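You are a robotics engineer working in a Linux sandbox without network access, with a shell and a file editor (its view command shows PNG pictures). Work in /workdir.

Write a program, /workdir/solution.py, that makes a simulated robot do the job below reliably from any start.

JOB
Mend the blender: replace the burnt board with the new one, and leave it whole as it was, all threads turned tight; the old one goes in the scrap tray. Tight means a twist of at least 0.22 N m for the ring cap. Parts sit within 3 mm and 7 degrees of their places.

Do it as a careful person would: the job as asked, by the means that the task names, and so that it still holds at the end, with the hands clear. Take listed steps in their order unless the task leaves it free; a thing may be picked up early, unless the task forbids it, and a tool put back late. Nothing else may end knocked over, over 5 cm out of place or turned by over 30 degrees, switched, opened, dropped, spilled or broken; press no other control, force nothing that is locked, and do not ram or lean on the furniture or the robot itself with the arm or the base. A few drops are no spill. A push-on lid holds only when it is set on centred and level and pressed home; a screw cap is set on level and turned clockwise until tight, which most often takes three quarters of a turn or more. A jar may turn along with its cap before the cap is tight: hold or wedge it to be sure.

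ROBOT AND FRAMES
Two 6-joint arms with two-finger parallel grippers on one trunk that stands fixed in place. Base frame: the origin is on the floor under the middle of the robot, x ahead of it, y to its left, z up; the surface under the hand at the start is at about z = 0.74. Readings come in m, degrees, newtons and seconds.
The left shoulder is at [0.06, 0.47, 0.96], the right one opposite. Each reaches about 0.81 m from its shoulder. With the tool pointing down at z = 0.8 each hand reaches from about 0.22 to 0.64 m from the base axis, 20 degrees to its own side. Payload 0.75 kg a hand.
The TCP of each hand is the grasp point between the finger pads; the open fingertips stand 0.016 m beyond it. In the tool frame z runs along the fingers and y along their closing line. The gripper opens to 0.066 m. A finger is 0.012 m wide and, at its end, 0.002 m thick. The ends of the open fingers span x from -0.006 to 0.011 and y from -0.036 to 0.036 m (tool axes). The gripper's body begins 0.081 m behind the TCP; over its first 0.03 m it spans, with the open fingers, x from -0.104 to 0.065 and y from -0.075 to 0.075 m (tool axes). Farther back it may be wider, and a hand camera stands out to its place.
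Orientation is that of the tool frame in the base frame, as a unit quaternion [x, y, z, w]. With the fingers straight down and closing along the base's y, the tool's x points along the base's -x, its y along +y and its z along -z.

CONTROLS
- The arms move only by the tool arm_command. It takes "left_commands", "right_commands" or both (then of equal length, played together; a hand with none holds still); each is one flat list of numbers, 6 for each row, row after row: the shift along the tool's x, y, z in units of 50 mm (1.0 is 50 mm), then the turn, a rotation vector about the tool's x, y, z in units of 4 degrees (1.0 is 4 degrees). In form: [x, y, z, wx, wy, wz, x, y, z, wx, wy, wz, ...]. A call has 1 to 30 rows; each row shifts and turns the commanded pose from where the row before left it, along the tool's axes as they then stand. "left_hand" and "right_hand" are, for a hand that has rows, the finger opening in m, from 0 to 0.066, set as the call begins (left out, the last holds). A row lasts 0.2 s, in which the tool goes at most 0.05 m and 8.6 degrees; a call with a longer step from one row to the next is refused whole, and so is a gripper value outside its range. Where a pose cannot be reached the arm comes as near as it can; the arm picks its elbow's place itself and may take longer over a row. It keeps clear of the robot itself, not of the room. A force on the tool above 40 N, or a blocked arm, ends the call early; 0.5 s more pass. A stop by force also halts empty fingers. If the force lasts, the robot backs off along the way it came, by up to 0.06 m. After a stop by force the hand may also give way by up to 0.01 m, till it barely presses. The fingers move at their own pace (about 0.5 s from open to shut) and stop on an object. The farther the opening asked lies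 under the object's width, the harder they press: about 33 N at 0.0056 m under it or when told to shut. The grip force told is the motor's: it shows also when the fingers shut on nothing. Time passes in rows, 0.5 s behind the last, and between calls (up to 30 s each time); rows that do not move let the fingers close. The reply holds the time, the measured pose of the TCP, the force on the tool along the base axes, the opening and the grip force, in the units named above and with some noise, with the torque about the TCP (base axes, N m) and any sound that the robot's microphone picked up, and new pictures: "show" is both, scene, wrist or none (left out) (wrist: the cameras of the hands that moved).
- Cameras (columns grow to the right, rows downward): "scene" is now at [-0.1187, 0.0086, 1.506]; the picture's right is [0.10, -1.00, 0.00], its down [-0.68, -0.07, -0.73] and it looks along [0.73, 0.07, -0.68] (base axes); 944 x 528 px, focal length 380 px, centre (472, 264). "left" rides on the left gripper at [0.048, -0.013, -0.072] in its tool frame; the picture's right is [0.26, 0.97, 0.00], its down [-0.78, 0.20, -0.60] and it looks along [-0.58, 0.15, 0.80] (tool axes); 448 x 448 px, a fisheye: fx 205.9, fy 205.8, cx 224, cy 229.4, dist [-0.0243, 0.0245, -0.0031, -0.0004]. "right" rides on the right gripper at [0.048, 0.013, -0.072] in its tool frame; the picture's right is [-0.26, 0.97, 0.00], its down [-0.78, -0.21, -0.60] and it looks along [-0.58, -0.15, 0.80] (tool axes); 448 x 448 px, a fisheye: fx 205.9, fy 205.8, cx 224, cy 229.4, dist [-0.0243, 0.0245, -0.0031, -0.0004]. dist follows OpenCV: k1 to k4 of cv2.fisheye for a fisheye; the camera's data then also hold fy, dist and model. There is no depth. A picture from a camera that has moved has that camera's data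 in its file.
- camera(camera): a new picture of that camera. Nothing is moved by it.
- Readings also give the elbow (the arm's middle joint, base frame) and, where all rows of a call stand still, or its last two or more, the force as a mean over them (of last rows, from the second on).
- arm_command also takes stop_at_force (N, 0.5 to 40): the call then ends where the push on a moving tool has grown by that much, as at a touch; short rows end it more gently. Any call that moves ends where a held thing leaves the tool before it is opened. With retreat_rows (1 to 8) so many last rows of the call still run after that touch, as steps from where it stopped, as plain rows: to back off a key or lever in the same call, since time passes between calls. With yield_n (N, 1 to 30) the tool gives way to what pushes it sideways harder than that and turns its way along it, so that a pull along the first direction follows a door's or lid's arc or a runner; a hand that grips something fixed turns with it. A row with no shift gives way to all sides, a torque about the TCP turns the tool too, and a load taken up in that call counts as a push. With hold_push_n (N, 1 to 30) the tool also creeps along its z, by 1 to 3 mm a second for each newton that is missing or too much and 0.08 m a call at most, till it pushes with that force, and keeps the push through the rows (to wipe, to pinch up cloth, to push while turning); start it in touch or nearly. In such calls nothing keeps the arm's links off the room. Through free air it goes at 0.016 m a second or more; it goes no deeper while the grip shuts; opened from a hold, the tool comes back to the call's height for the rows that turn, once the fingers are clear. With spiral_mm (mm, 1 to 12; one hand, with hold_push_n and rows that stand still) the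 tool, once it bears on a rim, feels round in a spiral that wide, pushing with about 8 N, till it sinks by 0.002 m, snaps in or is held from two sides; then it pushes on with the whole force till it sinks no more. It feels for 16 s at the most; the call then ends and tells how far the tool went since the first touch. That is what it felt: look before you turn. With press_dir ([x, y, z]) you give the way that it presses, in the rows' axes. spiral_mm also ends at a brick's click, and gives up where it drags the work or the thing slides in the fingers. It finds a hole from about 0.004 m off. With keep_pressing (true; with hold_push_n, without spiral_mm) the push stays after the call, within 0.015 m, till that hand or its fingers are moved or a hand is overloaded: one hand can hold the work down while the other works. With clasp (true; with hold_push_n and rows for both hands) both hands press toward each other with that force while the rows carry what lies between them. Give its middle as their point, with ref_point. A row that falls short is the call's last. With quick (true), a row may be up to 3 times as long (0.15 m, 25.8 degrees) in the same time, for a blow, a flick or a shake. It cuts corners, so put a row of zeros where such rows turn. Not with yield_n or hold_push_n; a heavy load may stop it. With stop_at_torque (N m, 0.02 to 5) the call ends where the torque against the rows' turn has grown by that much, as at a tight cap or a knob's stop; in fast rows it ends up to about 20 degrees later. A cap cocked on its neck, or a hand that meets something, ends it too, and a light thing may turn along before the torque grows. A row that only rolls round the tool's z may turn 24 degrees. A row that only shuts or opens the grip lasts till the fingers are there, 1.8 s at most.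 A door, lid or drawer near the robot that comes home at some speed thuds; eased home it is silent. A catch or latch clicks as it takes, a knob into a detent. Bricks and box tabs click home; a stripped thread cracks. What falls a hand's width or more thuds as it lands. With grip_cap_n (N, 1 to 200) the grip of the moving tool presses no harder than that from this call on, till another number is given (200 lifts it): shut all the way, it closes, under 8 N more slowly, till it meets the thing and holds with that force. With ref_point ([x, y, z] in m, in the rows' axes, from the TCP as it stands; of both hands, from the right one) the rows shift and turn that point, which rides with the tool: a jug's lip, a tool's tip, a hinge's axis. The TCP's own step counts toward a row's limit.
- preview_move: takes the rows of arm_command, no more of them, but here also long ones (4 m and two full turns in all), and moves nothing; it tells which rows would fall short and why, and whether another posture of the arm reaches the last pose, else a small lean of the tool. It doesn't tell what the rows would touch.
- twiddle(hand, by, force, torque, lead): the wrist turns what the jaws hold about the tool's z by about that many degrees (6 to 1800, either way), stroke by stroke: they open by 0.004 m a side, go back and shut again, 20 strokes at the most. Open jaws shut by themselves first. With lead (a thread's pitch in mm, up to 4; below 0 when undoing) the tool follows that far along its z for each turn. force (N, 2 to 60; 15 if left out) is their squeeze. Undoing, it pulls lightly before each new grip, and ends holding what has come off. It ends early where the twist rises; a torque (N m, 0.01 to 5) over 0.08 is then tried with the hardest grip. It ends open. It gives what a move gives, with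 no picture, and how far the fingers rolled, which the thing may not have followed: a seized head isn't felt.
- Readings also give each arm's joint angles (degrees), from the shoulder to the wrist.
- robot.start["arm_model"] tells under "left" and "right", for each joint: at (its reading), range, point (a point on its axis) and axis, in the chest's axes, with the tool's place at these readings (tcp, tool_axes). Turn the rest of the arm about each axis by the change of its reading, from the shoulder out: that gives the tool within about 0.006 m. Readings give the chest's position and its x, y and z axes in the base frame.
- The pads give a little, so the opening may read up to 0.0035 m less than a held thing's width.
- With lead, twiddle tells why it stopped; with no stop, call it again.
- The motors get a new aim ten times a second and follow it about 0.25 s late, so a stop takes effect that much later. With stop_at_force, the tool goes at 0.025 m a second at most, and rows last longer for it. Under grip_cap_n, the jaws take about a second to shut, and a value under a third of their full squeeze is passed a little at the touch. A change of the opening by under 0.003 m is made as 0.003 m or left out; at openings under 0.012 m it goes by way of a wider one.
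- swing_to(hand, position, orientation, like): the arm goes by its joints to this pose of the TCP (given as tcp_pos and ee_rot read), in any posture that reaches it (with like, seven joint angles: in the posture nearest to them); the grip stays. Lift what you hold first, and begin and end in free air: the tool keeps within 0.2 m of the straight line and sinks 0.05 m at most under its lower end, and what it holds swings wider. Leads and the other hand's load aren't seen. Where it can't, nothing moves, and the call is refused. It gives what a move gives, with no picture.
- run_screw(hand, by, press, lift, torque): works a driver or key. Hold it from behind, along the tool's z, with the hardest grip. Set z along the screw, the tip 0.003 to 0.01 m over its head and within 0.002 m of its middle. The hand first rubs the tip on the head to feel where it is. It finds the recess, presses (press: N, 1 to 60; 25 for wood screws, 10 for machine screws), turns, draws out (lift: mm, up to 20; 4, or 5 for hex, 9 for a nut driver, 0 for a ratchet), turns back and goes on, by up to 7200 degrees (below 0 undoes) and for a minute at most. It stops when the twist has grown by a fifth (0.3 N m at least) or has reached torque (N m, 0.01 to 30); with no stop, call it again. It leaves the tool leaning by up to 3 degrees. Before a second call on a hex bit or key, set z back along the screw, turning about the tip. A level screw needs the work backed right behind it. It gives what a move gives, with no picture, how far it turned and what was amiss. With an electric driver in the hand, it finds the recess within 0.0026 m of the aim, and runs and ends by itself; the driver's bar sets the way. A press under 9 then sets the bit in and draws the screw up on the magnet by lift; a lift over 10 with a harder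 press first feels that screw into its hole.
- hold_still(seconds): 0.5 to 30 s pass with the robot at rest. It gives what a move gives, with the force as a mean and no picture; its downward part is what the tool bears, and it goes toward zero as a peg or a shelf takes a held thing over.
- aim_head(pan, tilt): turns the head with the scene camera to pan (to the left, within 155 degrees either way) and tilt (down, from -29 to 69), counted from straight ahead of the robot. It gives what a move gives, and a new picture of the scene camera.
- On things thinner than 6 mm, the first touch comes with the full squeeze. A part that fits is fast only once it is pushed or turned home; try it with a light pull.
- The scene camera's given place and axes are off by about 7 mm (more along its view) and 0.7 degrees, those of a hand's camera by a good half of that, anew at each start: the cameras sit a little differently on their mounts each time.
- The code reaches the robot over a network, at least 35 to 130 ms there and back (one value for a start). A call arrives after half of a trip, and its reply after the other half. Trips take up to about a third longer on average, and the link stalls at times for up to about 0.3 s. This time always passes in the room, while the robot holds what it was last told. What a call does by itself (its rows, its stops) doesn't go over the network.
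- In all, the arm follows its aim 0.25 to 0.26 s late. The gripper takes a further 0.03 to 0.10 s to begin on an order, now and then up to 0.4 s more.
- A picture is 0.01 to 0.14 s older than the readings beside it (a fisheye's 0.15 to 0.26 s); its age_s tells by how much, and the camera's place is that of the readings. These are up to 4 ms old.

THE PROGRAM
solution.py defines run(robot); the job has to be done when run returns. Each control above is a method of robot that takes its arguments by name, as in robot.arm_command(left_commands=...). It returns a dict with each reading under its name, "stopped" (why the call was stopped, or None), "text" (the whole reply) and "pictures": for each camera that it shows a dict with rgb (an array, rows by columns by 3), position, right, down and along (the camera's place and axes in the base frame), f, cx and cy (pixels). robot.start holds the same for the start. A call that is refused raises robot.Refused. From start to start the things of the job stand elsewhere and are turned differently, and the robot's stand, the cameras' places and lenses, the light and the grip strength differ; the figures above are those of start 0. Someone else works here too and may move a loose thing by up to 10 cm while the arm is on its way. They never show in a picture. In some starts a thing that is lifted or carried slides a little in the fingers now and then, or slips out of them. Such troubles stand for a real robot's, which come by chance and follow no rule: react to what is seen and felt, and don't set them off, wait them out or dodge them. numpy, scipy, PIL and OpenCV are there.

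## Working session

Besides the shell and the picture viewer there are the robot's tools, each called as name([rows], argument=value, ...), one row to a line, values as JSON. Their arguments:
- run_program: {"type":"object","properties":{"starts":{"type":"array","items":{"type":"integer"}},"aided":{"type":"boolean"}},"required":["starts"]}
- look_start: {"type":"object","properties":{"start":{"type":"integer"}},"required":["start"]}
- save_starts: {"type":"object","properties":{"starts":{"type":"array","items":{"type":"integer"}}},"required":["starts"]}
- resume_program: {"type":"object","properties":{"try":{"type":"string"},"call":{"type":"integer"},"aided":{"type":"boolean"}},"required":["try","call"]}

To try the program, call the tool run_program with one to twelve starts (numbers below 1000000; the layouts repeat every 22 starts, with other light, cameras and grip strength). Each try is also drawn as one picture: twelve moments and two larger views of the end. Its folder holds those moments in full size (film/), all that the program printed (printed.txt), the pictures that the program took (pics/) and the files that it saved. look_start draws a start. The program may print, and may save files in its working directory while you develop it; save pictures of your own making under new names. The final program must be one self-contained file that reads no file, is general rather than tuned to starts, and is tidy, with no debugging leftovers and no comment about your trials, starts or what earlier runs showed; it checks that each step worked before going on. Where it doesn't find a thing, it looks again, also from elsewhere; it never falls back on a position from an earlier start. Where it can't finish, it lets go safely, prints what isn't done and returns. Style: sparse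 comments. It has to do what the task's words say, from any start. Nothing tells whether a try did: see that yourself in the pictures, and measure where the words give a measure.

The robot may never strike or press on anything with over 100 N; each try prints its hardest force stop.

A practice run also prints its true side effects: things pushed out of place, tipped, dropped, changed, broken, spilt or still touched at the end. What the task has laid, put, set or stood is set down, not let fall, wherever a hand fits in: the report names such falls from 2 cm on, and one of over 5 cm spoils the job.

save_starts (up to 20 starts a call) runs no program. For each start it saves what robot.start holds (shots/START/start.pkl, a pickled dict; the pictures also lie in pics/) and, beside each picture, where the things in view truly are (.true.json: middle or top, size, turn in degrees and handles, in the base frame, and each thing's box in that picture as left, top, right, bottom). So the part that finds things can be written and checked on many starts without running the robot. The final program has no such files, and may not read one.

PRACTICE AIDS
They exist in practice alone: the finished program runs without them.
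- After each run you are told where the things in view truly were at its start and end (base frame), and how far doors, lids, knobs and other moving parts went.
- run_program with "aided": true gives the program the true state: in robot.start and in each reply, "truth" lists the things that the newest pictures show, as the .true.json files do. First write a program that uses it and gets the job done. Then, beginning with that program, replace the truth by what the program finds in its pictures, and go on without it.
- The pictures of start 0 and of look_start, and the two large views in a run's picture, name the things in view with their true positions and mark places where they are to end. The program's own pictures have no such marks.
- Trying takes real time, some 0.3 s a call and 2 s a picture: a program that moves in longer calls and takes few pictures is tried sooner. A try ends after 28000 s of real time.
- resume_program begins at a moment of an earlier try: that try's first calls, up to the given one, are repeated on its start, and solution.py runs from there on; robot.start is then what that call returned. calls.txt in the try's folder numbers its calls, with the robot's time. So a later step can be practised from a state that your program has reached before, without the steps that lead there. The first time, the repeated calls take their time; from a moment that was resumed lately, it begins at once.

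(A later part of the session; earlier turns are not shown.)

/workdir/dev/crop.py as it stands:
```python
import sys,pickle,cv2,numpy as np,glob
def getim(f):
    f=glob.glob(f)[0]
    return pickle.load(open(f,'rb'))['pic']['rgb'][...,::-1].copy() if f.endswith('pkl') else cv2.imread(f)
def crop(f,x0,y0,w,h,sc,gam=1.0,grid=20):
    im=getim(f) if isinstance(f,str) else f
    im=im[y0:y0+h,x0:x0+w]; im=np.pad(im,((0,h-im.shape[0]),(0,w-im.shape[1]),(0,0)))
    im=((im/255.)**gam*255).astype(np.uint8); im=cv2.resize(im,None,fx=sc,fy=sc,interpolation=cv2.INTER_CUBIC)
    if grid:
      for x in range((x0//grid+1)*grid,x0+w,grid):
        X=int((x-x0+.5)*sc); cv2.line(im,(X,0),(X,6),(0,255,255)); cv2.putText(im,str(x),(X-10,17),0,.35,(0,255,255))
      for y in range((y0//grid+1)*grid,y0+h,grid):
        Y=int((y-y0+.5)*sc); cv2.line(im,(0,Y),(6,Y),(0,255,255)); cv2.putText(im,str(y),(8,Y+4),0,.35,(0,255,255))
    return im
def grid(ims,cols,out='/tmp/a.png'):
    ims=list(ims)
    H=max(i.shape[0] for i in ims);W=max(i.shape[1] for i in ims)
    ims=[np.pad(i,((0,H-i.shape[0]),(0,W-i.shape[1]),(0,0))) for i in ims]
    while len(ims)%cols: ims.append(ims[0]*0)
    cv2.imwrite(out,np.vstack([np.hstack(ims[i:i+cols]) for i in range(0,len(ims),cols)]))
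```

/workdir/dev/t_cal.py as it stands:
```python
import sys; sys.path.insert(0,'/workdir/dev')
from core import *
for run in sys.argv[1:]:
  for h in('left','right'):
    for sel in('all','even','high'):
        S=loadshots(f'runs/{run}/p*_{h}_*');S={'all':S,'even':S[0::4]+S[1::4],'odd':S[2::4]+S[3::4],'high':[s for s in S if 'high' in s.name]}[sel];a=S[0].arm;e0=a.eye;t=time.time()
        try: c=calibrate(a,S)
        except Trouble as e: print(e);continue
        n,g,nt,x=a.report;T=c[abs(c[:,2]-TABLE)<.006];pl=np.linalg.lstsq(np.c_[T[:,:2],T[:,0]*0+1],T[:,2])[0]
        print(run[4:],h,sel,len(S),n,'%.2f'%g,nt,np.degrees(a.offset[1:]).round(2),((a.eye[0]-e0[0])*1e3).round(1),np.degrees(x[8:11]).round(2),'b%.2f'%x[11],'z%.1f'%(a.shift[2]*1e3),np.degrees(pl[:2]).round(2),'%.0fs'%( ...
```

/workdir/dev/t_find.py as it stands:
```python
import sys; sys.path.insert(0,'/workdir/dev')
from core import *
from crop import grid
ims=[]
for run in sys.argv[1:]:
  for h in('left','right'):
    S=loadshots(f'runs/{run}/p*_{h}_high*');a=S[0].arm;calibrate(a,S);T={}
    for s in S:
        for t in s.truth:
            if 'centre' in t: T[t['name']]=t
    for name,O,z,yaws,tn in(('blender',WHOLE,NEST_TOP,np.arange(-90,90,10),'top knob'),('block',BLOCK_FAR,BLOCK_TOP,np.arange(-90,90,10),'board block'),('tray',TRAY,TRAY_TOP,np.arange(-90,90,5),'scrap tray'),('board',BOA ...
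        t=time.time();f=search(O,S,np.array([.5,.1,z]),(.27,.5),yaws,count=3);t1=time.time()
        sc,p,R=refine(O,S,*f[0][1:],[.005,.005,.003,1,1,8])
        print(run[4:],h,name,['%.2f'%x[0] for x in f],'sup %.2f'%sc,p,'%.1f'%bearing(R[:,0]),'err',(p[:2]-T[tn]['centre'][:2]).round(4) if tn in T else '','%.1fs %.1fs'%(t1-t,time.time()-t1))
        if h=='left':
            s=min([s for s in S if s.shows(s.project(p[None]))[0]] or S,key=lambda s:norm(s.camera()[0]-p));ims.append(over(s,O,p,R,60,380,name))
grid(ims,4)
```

View /tmp/a.png

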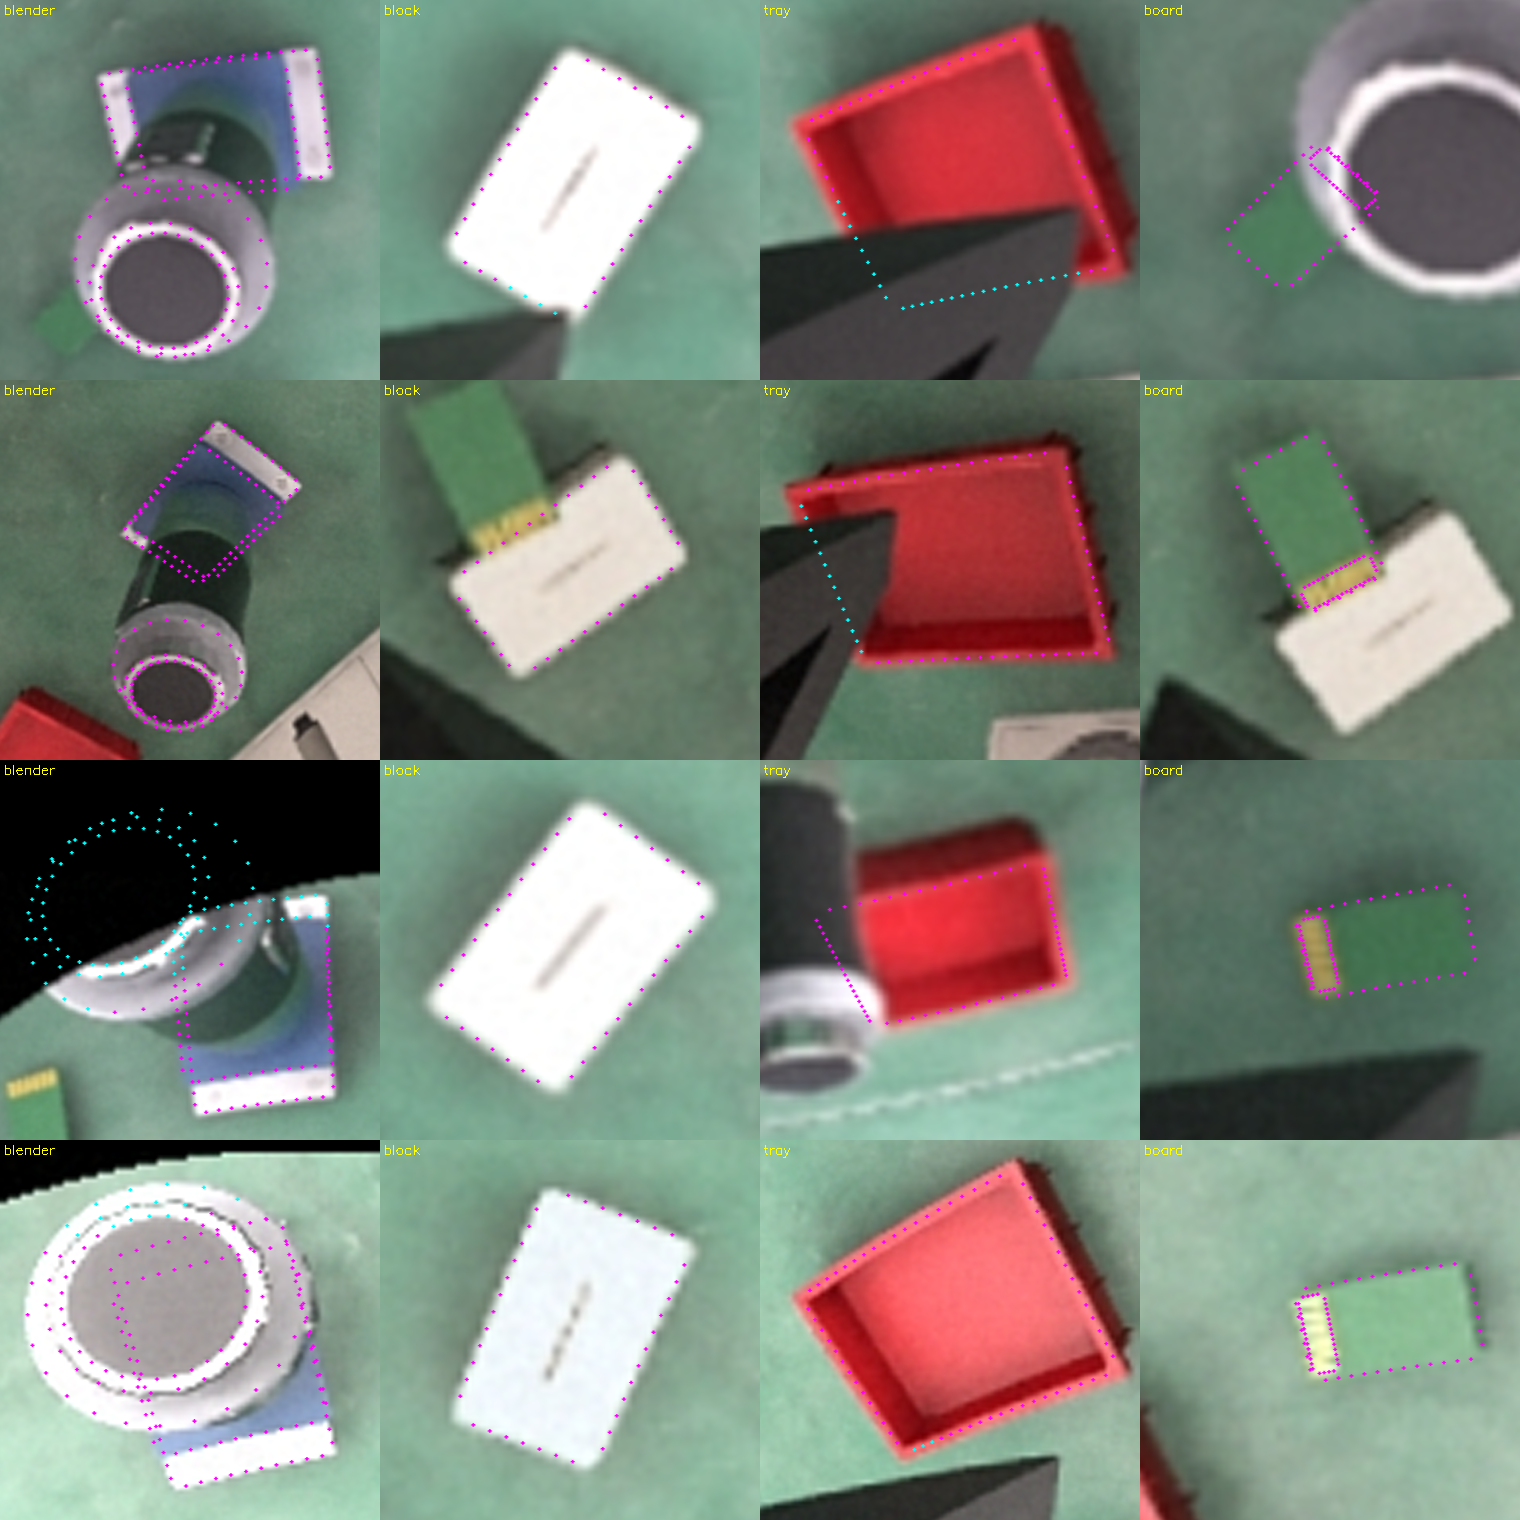

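```bash
cd /workdir
cat runs/017_start6/solution.py runs/023_start6/solution.py runs/019_start6/solution.py | cut -c1-260; grep -v "^      " runs/023_start6/printed.txt | tail -25 | cut -c1-220
```

```text
import sys; sys.path.insert(0,'/workdir/dev')
from core import *
N=('top knob','ring cap','handle shell','blender body')
def run(robot):
    x=X(robot);B=np.array([.42,.12,0]);L,R=x.L,x.R
    R.shift[:]=[0,0,-.004];L.shift[:]=[.0005,0,-.002]
    R.swing(R.solve(np.array([.3,-.4,1.1]),DOWN));L.swing(L.solve(np.array([.3,.4,1.1]),DOWN));robot.aim_head(pan=12,tilt=52)
    u=unit((B-SHOULDER['right'])*[1,1,0]);QR=leaning(bearing(u),80);G=B+[0,0,.818]
    R.swing(R.solve(G-.09*u+[0,0,.04],QR));R.settle(G-.05*u,QR);R.settle(G-.005*u,QR);R.relax();R.grip(0,40);x.say('held',R)
    Q=leaning(-44,0);K=-Q[:,0]*.0036;T=np.array([.30,.30,0])
    L.swing(L.solve(B+K+[0,0,1.02],Q));L.settle(B+K+[0,0,.99],Q);L.settle(B+K+[0,0,.971],Q);L.relax();L.grip(0,40)
    L.line(B+K+[0,0,1.0],Q,.003);x.say('pulled',L);x.pic('scene');x.say('R',R,N)
    R.grip(.066);R.line(G-.07*u,QR);R.relax();x.pic('scene');x.say('R off',R,N)
    L.line(T+K+[0,0,1.0],Q,.03);L.settle(T+K+[0,0,.775],Q,step=.03)
    L.line(T+K+[0,0,.756],Q,.003);x.say('set',L);L.grip(.066);L.line(T+K+[0,0,1.0],Q,.03)
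    Q=leaning(-44,0,60);K=-Q[:,0]*.0036
    L.settle(B+K+[0,0,1.0],Q);x.pic('left','ring');x.pic('right','ring')
    L.settle(B+K+[0,0,.9585],Q);L.relax();x.pic('left','ring');x.say('at',L,N);x.save('at ring')
    for k in range(5):
        L.grip(0,200);x.say('grip',L)
        p=L.pose()[0]-K;q=L.joints()
        for i in range(1,5):
            Qs=[about(EZ,30*(i-1)+a)@Q for a in(6,12,18,24,30)];L.track(L.plan([(p-Q1[:,0]*.0036,Q1) for Q1 in Qs],L.joints()))
            x.pic('scene');x.say('turn %d'%(30*i),L,N[1:3:1 if i==4 else 2])
        L.grip(.066);x.pic('right','turned');L.line(p+K,Q);L.settle(B+K+[0,0,.9585+.0005*k],Q);L.relax();x.pic('left','turned');x.say('',L,N[1:]);x.save('stroke')
import sys; sys.path.insert(0,'/workdir/dev')
from core import *
N=('blender body','ring cap','handle shell')
def run(robot):
    x=X(robot);B=np.array([.42,.12,0]);L,R=x.L,x.R;x.load()
    R.shift[:]=[0,0,-.004];L.shift[:]=[.0005,0,-.002]
    Q=leaning(-44,0,-60);K=-Q[:,0]*.0036;T=np.array([.361,.379,0]);L.line(T+K+[0,0,1.0],Q,.03)
    L.settle(T+K+[0,0,.80],Q,step=.03);L.settle(T+K+[0,0,.7595],Q,step=.008);L.relax();L.grip(0,200);x.say('ring',L,N[1:2])
    L.line(T+K+[0,0,1.0],Q,.03);L.settle(B+K+[0,0,.99],Q,.0005);x.pic('left','ringhigh');x.say('over',L,N);x.save('over')
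    q=L.joints()
    for z in np.arange(.988,.959,-.002):
        L.track([L.solve(B+K+[0,0,z],Q,q)]);x.pic('scene');x.say('down %.3f'%z,L,N[1:2])
    x.save('on');z=.9625
    for k in range(11):
        L.grip(0,200);p=B+[0,0,z]
        for i in range(4):
            Qs=[about(EZ,-30*i-a)@Q for a in(6,12,18,24,30)];L.track(L.plan([(p-Q1[:,0]*.0036,Q1) for Q1 in Qs],L.joints()))
            if abs(L.read('wrist_torque')[2])>.25: x.say('tight',L);x.pic('scene');x.say('',L,N);x.save('tight');return
        x.pic('scene');x.say('turned %d'%(120*k+120),L,N[1:2])
        L.grip(.066);z-=.0004;L.settle(B+K+[0,0,z],Q,tries=2);L.relax()
import sys; sys.path.insert(0,'/workdir/dev')
from core import *
N=('top knob','ring cap','handle shell','blender body','burnt board')
def run(robot):
    x=X(robot);B=np.array([.42,.12,0]);L,R=x.L,x.R;x.load()
    R.shift[:]=[0,0,-.004];L.shift[:]=[.0005,0,-.002]
    Q=leaning(-44,0);K=-Q[:,0]*.0036;T=np.array([.36,.38,0])
    L.line(B+K+[0,0,1.02],Q);L.line(T+K+[0,0,1.0],Q,.03);L.settle(T+K+[0,0,.775],Q,step=.03)
    L.line(T+K+[0,0,.7565],Q,.003);x.say('set',L);L.grip(.066);L.line(T+K+[0,0,.82],Q);x.pic('left','ringdown');L.line(T+K+[0,0,1.0],Q,.03)
    L.settle(B+K+[0,0,1.01],Q);x.pic('left','shell');x.say('',L,N)
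    L.settle(B+K+[0,0,.935],Q,step=.01);L.relax();x.pic('left','shell');L.grip(0,15);x.say('grip',L,N)
    p=L.pose()[0]
    for z in(.003,.006,.012,.03,.07,.11):
        L.line(p+EZ*z,Q,.005);x.pic('scene');x.say('lift',L,N[2:4])
    x.pic('left','shellup');x.pic('right','shellup');x.save('shell up')
    T=np.array([.24,.36,0])
    L.line(T+K+[0,0,1.04],Q,.03);L.settle(T+K+[0,0,.825],Q,step=.03);L.line(T+K+[0,0,.8075],Q,.003);x.say('set',L);L.grip(.066);L.line(T+K+[0,0,.88],Q);x.pic('left','shelldown');x.say('',L,N)
    L.line(T+K+[0,0,1.0],Q,.03);x.pic('scene','open');x.pic('right','open');x.save('open')
    for az,lean,d,z in((-44,0,.0,1.0),(-44,25,.05,.97),(-44,50,.05,.95),(-10,40,.05,.94),(-80,45,.05,.94)):
        u=about(EZ,az)@EX;q=L.solve(B-d*u+EZ*z,leaning(az,lean))
        if q is None: continue
        L.swing(q);x.pic('left','open')
    print(x.r['truth'])
down 0.982 t 687.1 p [0.4233 0.1221 0.9828] lag [ 0.16  2.43  0.53  0.16 -0.07  0.12] F [10.4, -11.6, 1.5] T [0.18, 0.08, 0.07] g 0.0507 28.5 
down 0.980 t 688.6 p [0.4224 0.1206 0.9804] lag [ 0.08  0.18  0.6   0.17 -0.26  0.02] F [2.7, -0.8, 4.2] T [0.15, 0.17, 0.02] g 0.0507 29.2 
down 0.978 t 690.1 p [0.423  0.1205 0.979 ] lag [ 0.32  0.16  0.52  0.16 -0.3  -0.14] F [1.5, -1.4, 3.2] T [0.1, 0.22, -0.03] g 0.0507 29.0 
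down 0.976 t 691.6 p [0.423  0.1205 0.9764] lag [ 0.32  0.27  0.45  0.16 -0.25  0.32] F [1.4, -2.3, 3.2] T [0.15, 0.18, -0.01] g 0.0507 28.9 
down 0.974 t 693.1 p [0.4228 0.1207 0.9741] lag [ 0.32  0.25  0.54  0.15 -0.25  0.32] F [1.7, -1.7, 2.9] T [0.12, 0.17, 0.0] g 0.0507 29.0 
down 0.972 t 694.6 p [0.4228 0.1212 0.9714] lag [ 0.31  0.24  0.68  0.05 -0.29  0.32] F [1.6, -0.8, 3.8] T [0.11, 0.23, -0.02] g 0.0507 28.8 
down 0.970 t 696.1 p [0.4226 0.121  0.9696] lag [0.34 0.48 0.58 0.06 0.19 0.32] F [-9.4, 8.1, -3.0] T [-0.06, 0.0, -0.01] g 0.0507 29.4 
down 0.968 t 697.6 p [0.4227 0.1213 0.9686] lag [0.31 2.54 0.37 0.05 0.09 0.22] F [9.2, -8.2, 1.2] T [0.15, 0.06, 0.02] g 0.0507 29.2 
down 0.966 t 699.1 p [0.4236 0.121  0.9666] lag [ 0.28  0.27  0.39  0.04 -0.19  0.22] F [1.2, -1.5, 4.0] T [0.15, 0.17, 0.03] g 0.0507 28.9 
down 0.964 t 700.6 p [0.4234 0.1213 0.9639] lag [ 0.27  0.32  0.45  0.04 -0.14  0.12] F [0.5, -3.5, 7.5] T [0.13, 0.11, 0.03] g 0.0507 29.3 
down 0.962 t 702.1 p [0.4236 0.1212 0.9638] lag [0.27 0.29 0.14 0.03 0.13 0.12] F [2.2, -3.3, 11.8] T [0.34, 0.36, 0.01] g 0.0507 29.4 
down 0.960 t 703.6 p [0.4239 0.1211 0.9638] lag [ 0.28  0.1   0.1  -0.06  0.09  0.12] F [5.9, -6.2, 13.8] T [0.32, 0.33, 0.03] g 0.0507 28.5 
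SAVE on t 703.6
turned 120 t 714.6 p [0.418  0.1165 0.9634] lag [ 0.14  2.42  0.51 -0.05 -0.07  0.51] F [6.5, -5.7, -2.7] T [0.18, 0.22, 0.06] g 0.0507 28.9 
turned 240 t 737.7 p [0.4191 0.1174 0.9609] lag [-0.01  2.69  0.46  0.06 -0.07  0.11] F [1.7, -1.8, -4.8] T [-0.07, -0.16, 0.03] g 0.0507 28.8 
turned 360 t 760.4 p [0.4199 0.1176 0.9607] lag [-0.01  2.94  0.16 -0.14  0.18  0.51] F [6.8, -5.9, -3.9] T [-0.02, -0.07, 0.04] g 0.0507 28.5 
turned 480 t 783.3 p [0.4202 0.1161 0.9615] lag [ 0.05  2.9   0.19 -0.13  0.02  0.21] F [5.5, -5.7, -3.1] T [-0.08, -0.3, 0.05] g 0.0507 29.0 
turned 600 t 806.4 p [0.4196 0.1158 0.9628] lag [0.08 2.73 0.14 0.06 0.09 0.23] F [7.6, -6.8, -1.7] T [0.07, 0.14, 0.07] g 0.0507 29.1 
turned 720 t 829.4 p [0.4187 0.1152 0.9621] lag [ 0.09  2.98 -0.14  0.42  0.51  0.43] F [10.6, -9.5, 3.2] T [0.17, 0.52, 0.04] g 0.0507 29.4 
turned 840 t 851.9 p [0.4186 0.1159 0.9608] lag [ 0.16  2.85 -0.28 -0.07  0.36  0.33] F [11.0, -10.1, 2.6] T [0.3, 0.24, 0.05] g 0.0507 29.1 
turned 960 t 875.0 p [0.4189 0.1161 0.9624] lag [ 0.09  2.6  -0.37  0.13  0.57  0.43] F [5.9, -6.8, 0.5] T [0.04, 0.09, 0.08] g 0.0507 28.9 
turned 1080 t 896.6 p [0.4205 0.1168 0.9589] lag [ 0.02  3.01 -0.46 -0.34  0.36  0.93] F [12.1, -9.9, 1.7] T [0.16, -0.08, 0.14] g 0.0507 29.0 
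tight t 910.7 p [0.4237 0.1189 0.96  ] lag [0.07 0.71 0.2  0.16 0.21 1.78] F [-2.3, 3.0, 2.3] T [0.23, 0.12, 0.44] g 0.0507 28.8 
 t 910.7 p [0.4237 0.1189 0.96  ] lag [0.07 0.71 0.2  0.16 0.21 1.78] F [-2.3, 3.0, 2.3] T [0.23, 0.12, 0.44] g 0.0507 28.8 
SAVE tight t 910.7
```

```bash
cd /workdir; ls; ls src dev; wc -l src/*.py
```

```text
dev
pics
runs
shots
solution.py
src
start0
dev:
__pycache__
cal6.py
cmd.pkl
cmd013.pkl
cmd015.pkl
cmds.pkl
core.py
crop.py
feat.py
finger.pkl
fit2.py
fit3.py
fit4.py
fit5.py
fit_finger.py
fit_obj.py
kin0.py
lib0.py
mont.py
ov.py
plot.py
t_cal.py
t_find.py
top.py
vis0.py

src:
10_geom.py
20_arm.py
30_sight.py
35_things.py
40_calib.py
50_job.py
   79 src/10_geom.py
  230 src/20_arm.py
  157 src/30_sight.py
   19 src/35_things.py
   87 src/40_calib.py
   12 src/50_job.py
  584 total
```

```bash
cd /workdir; cat src/10_geom.py src/20_arm.py
```

```text
"""Mends the blender: opens it, swaps the burnt board for the new one and closes it again.

Poses are pairs (position, axes) in the base frame, in metres; angles are degrees unless they are joint angles.
"""
from itertools import combinations, product

import cv2
import numpy as np
from scipy.optimize import least_squares
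from scipy.spatial import ConvexHull
from scipy.spatial.transform import Rotation

EX, EY, EZ = np.eye(3)
FLAT = np.array([1.0, 1.0, 0.0])
DOWN = np.diag([-1.0, 1.0, -1.0])
TABLE = 0.74


class Trouble(Exception):
    """A step could not be done."""


def turn(vector):
    return Rotation.from_rotvec(vector).as_matrix()


def about(axis, degrees):
    return turn(np.asarray(axis) * np.radians(degrees))


def rotvec(R):
    return Rotation.from_matrix(R).as_rotvec()


def norm(v):
    return np.linalg.norm(v, axis=-1)


def unit(v):
    return v / (norm(v)[..., None] + 1e-12)


def bearing(v):
    return np.degrees(np.arctan2(v[1], v[0]))


def heading(degrees):
    return about(EZ, degrees)[:, 0]


def wrap(degrees, period=360):
    return (degrees + period / 2) % period - period / 2


def at_height(p, z):
    return np.array([p[0], p[1], z])


def leaning(azimuth, lean, roll=0):
    """Tool axes with the fingers leaning from straight down toward the azimuth."""
    return about(EZ, azimuth) @ about(EY, -lean) @ DOWN @ about(EZ, roll)


def between(start, end, step, angle):
    """Poses on the straight way from one pose to another."""
    spin = rotvec(end[1] @ start[1].T)
    n = int(np.ceil(max(norm(end[0] - start[0]) / step, np.degrees(norm(spin)) / angle, 1)))
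    return [(start[0] + (end[0] - start[0]) * t, turn(spin * t) @ start[1]) for t in np.arange(1, n + 1) / n]


def lattice(xs, ys, zs):
    return np.array(list(product(xs, ys, zs)), float)


def outside(planes, points):
    """How far the points lie outside a convex solid, at the least."""
    return (points @ planes[:, :3].T + planes[:, 3]).max(1)


# Arm kinematics: joint places in the upright zero posture, from the shoulder.
SHOULDER = {"left": np.array([0.06, 0.47, 0.96]), "right": np.array([0.06, -0.47, 0.96])}
HANDED = {"left": -1.0, "right": 1.0}
ELBOW, FOREARM, HAND = np.array([0.0596, 0, 0.3]), 0.3, 0.1997
LINKS = np.array([[0, 0, 0], ELBOW, [0, 0, 0], [0, 0, FOREARM], [0, 0, 0], [0, 0, HAND]])
LIMITS = np.radians([[-172, -101, 14, -172, -102, -172], [172, 67, 175, 172, 123, 172]])
EASY = np.radians([0, 0, 90, 0, 60, 0])
# Reading minus command while a joint moves in its positive and in its negative sense.
LAG = np.radians([[-0.15, 0.2, 0, -0.15, -0.25, -0.15], [0.15, 2.1, 0.65, 0.15, 0.35, 0.15]])

# Hand geometry in tool axes; a finger has its pad at y = 0.
FINGER = np.vstack([lattice((-0.002, 0.009), (0, 0.002), [0.0165]), lattice((-0.016, 0.018), (0, 0.02), [-0.025]),
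                    lattice((-0.028, 0.023), (0, 0.044), (-0.045, -0.081))])
SOLIDS = [lattice((-0.104, 0.065), (-0.075, 0.075), (-0.081, -0.125)),
          lattice((0.03, 0.066), (-0.03, 0.03), (-0.062, -0.081)),
          lattice((-0.045, 0.045), (-0.045, 0.045), (-0.125, -0.23))]
FINGER_PLANES, *SOLID_PLANES = [ConvexHull(corners).equations for corners in [FINGER] + SOLIDS]
OPEN = 0.066


def fingers(width):
    return [(FINGER + EY * width / 2) * [1, side, 1] for side in (1, -1)]


def chain(side, q):
    """Tool position, tool axes, joint places and joint axes at the joint angles q."""
    p, R, places, axes = SHOULDER[side], np.eye(3), [], []
    for i, (angle, link) in enumerate(zip(q, LINKS)):
        c, s = np.cos(angle), np.sin(angle)
        places.append(p)
        if i in (0, 3, 5):
            s *= HANDED[side]
            axes.append(R[:, 2] * HANDED[side])
            R = R @ [[c, -s, 0], [s, c, 0], [0, 0, 1]]
        else:
            axes.append(R[:, 1])
            R = R @ [[c, 0, s], [0, 1, 0], [-s, 0, c]]
        p = p + R @ link
    return p, R, np.array(places), np.array(axes)


def inverse(side, p, R):
    """The two sets of joint angles for a tool pose; none if it is out of reach."""
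    wrist = p - HAND * R[:, 2] - SHOULDER[side]
    upper, skew = norm(ELBOW), np.arctan2(ELBOW[0], ELBOW[2])
    cosine = (wrist @ wrist - upper**2 - FOREARM**2) / (2 * upper * FOREARM)
    if abs(cosine) > 1:
        return np.zeros((0, 6))
    bend, pan = np.arccos(cosine), np.arctan2(wrist[1], wrist[0])
    rise = np.arctan2(norm(wrist[:2]), wrist[2]) - skew
    rise -= np.arctan2(FOREARM * np.sin(bend), upper + FOREARM * np.cos(bend))
    M = (turn(EZ * pan) @ turn(EY * (rise + bend + skew))).T @ R
    a, b, c = np.arctan2(M[1, 2], M[0, 2]), np.arccos(np.clip(M[2, 2], -1, 1)), np.arctan2(M[2, 1], -M[2, 0])
    s = HANDED[side]
    return np.array([[s * pan, rise, bend + skew, s * a, b, s * c],
                     [s * pan, rise, bend + skew, s * a + np.pi, -b, s * c + np.pi]])


class Arm:
    """One arm, moved in calibrated coordinates with its joint friction made up for."""

    def __init__(self, robot, readings, side):
        self.robot, self.readings, self.side = robot, readings, side
        self.offset, self.shift = np.zeros(6), np.zeros(3)
        self.lag, self.sense = LAG.copy(), np.zeros(6)
        self.command = self.joints()
        self.heard = ""
        p, R = self.pose()
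        lens = readings["pictures"][side]
        self.eye = (lens["position"] - p) @ R, R.T @ np.array([lens["right"], lens["down"], lens["along"]]).T

    def read(self, name):
        return self.readings[f"{self.side}_{name}"]

    def joints(self):
        q = np.radians(np.delete(self.read("joint angles"), 2))
        p, _, places, axes = chain(self.side, q)
        J = np.cross(axes, p - places)
        return q + J @ np.linalg.solve(J.T @ J + 0.03 * np.eye(3), self.read("tcp_pos") - p)

    def pose(self, q=None):
        p, R, _, _ = chain(self.side, (self.joints() if q is None else q) + self.offset)
        return p + self.shift, R

    def outward(self, p):
        return bearing(p - self.shift - SHOULDER[self.side])

    def solve(self, p, R, near=EASY):
        options = wrap(inverse(self.side, p - self.shift, R) - self.offset, 2 * np.pi)
        options = options[((options > LIMITS[0]) & (options < LIMITS[1])).all(1)]
        return options[abs(options - near).sum(1).argmin()] if len(options) else None

    def reaches(self, p, R):
        """Whether the pose is in reach with some room to spare at every joint."""
        q = self.solve(p, R)
        return q is not None and (np.minimum(q - LIMITS[0], LIMITS[1] - q) > np.radians([5, 2, 12, 8, 5, 8])).all()

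    def clearance(self, q, obstacles, width, load=None):
        """Least distance of hand and forearm from the obstacle points and, but for the fingers, from the table."""
        p, R, places, _ = chain(self.side, q + self.offset)
        local = (obstacles - p - self.shift) @ R
        gaps = [outside(FINGER_PLANES, np.c_[local[:, 0], abs(local[:, 1]) - width / 2, local[:, 2]])]
        gaps += [outside(planes, local) for planes in SOLID_PLANES + ([] if load is None else [load])]
        along = unit(places[4] - places[2])
        seen = obstacles - self.shift - places[2]
        gaps.append(norm(seen - np.clip(seen @ along, 0, FOREARM)[:, None] * along) - 0.04)
        return min(np.min(gaps, initial=1), p[2] + self.shift[2] + (np.vstack(SOLIDS) @ R[2]).min() - TABLE)

    def send(self, commands, still=2, **options):
        """Plays joint commands as rows; returns why it was stopped, if it was."""
        rows, ends, last = [], [], self.command
        for q in commands:
            (p, R), (p1, R1) = chain(self.side, last)[:2], chain(self.side, q)[:2]
            spin = np.degrees(abs(q - last))
            n = int(np.ceil(max(norm(p1 - p) / 0.03, np.degrees(norm(rotvec(R.T @ R1))) / 7, spin.max() / 7, 1)))
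            for end in np.linspace(last, q, n + 1)[1:]:
                p1, R1 = chain(self.side, end)[:2]
                row = np.r_[R.T @ (p1 - p) / 0.05, np.degrees(rotvec(R.T @ R1)) / 4]
                if norm(row[:3]) > 0.95 or norm(row[3:]) > 2.1:
                    return self.send(np.linspace(self.command, commands[0], 9)[1:] if len(commands) == 1 else
                                     [c for a, b in zip([self.command, *commands], commands) for c in ((a + b) / 2, b)],
                                     still, **options)
                rows.append(row)
                ends.append(end)
                p, R = p1, R1
            last = q
        rows += [np.zeros(6)] * still
        ends += [last] * still
        for i in range(0, len(rows), 30):
            part = {f"{self.side}_commands": np.ravel(rows[i:i + 30]).tolist()}
            reply = self.robot.arm_command(**part, **options)
            self.readings.update(reply)
            self.heard += "".join(line for line in reply["text"].splitlines() if line.startswith("heard"))
            if reply["stopped"]:
                self.command = self.joints()
                return reply["stopped"]
            self.command = ends[i:i + 30][-1]
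        return None

    def plan(self, poses):
        path = [self.joints()]
        for p, R in poses:
            q = self.solve(p, R, path[-1])
            if q is None or abs(q - path[-1]).max() > 1.5:
                raise Trouble(f"the {self.side} arm cannot reach {p.round(3)}")
            path.append(q)
        return path[1:]

    def track(self, path, **options):
        """Follows joint angles, leading each joint by its friction."""
        at, command, commands = self.joints(), self.command, []
        sense = np.zeros(6)
        for q in path:
            moving = np.sign(q - at) * (abs(q - at) > 6e-4)
            lead = np.where(moving > 0, self.lag[0], self.lag[1])
            if (moving * (moving - sense)).any():
                commands.append(np.where(moving != 0, at - 0.85 * lead - 0.15 * self.lag.mean(0), command))
            at, sense = np.where(moving != 0, q, at), np.where(moving != 0, moving, sense)
            command = np.where(moving != 0, q - lead, command)
            commands.append(command)
        self.sense = sense
        return self.send(commands, **options)

    def line(self, p, R, step=0.02, angle=5, **options):
        return self.track(self.plan(between(self.pose(), (p, R), step, angle)), **options)

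    def settle(self, p, R, within=0.0008, tries=5, step=0.02):
        """Goes to a pose through free air and corrects what is left, learning the friction."""
        for attempt in range(tries):
            if self.line(p, R, step):
                raise Trouble(f"the {self.side} arm met something on its way")
            lag = self.joints() - self.command
            for row, sense in enumerate((1, -1)):
                self.lag[row] += 0.7 * (self.sense == sense) * (lag - self.lag[row])
            self.lag = np.clip(np.sort(self.lag, axis=0), LAG - 0.02, LAG + 0.02)
            if norm(self.pose()[0] - p) < within:
                break

    def relax(self, **options):
        """Puts the command where no joint creeps."""
        self.send([self.joints() - self.lag.mean(0)], **options)

    def swing(self, q):
        """Goes to the joint angles by the robot's own planning, after which the command is known exactly."""
        p, R = chain(self.side, q)[:2]
        like = np.insert(np.degrees(q), 2, 0).tolist()
        self.readings.update(self.robot.swing_to(
            hand=self.side, position=p.tolist(), orientation=Rotation.from_matrix(R).as_quat().tolist(), like=like))
        self.command = q

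    def route(self, goal, obstacles, load=None):
        """Joint angles that lead to the goal clear of the obstacles, over raised postures if need be."""
        start, width = self.joints(), self.read("grip_width")

        def room(q):
            p, R = self.pose(q)
            return min(self.clearance(q, obstacles, width, load), p[2] + 0.05 * R[2, 2] - TABLE + 0.02)

        def raised(q, degrees):
            return np.clip(q - np.radians([0, degrees, 0, 0, 0, 0]), *LIMITS)

        need = min(0.025, room(start) - 0.004, room(goal) - 0.004)
        options = [[]] + [[raised(start, a), raised(goal, b)] for a, b in
                          sorted(product((0, 8, 16, 30), repeat=2), key=sum)[1:]]
        for vias in options:
            stops = [start, *vias, goal]
            steps = [np.linspace(a, b, int(abs(b - a).max() / 0.04) + 2)[1:] for a, b in zip(stops, stops[1:])]
            if all(room(q) >= need for q in np.vstack(steps)):
                return stops[1:]
        return None

    def travel(self, p, R, obstacles, load=None):
        goal = self.solve(p, R)
        stops = None if goal is None else self.route(goal, obstacles, load)
        if stops is None:
            raise Trouble(f"the {self.side} arm finds no way to {p.round(3)}")
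        if self.send([q - self.lag.mean(0) for q in stops]):
            raise Trouble(f"the {self.side} arm met something on its way")
        if abs(self.joints() - goal).max() > 0.15:
            self.swing(goal - self.lag.mean(0))

    def grip(self, width, force=200):
        self.send([], still=3, grip_cap_n=force, **{f"{self.side}_hand": float(width)})
        return self.read("grip_width")

    def look(self):
        self.relax(show="wrist")
        return Shot(self.readings["pictures"][self.side], self)
```

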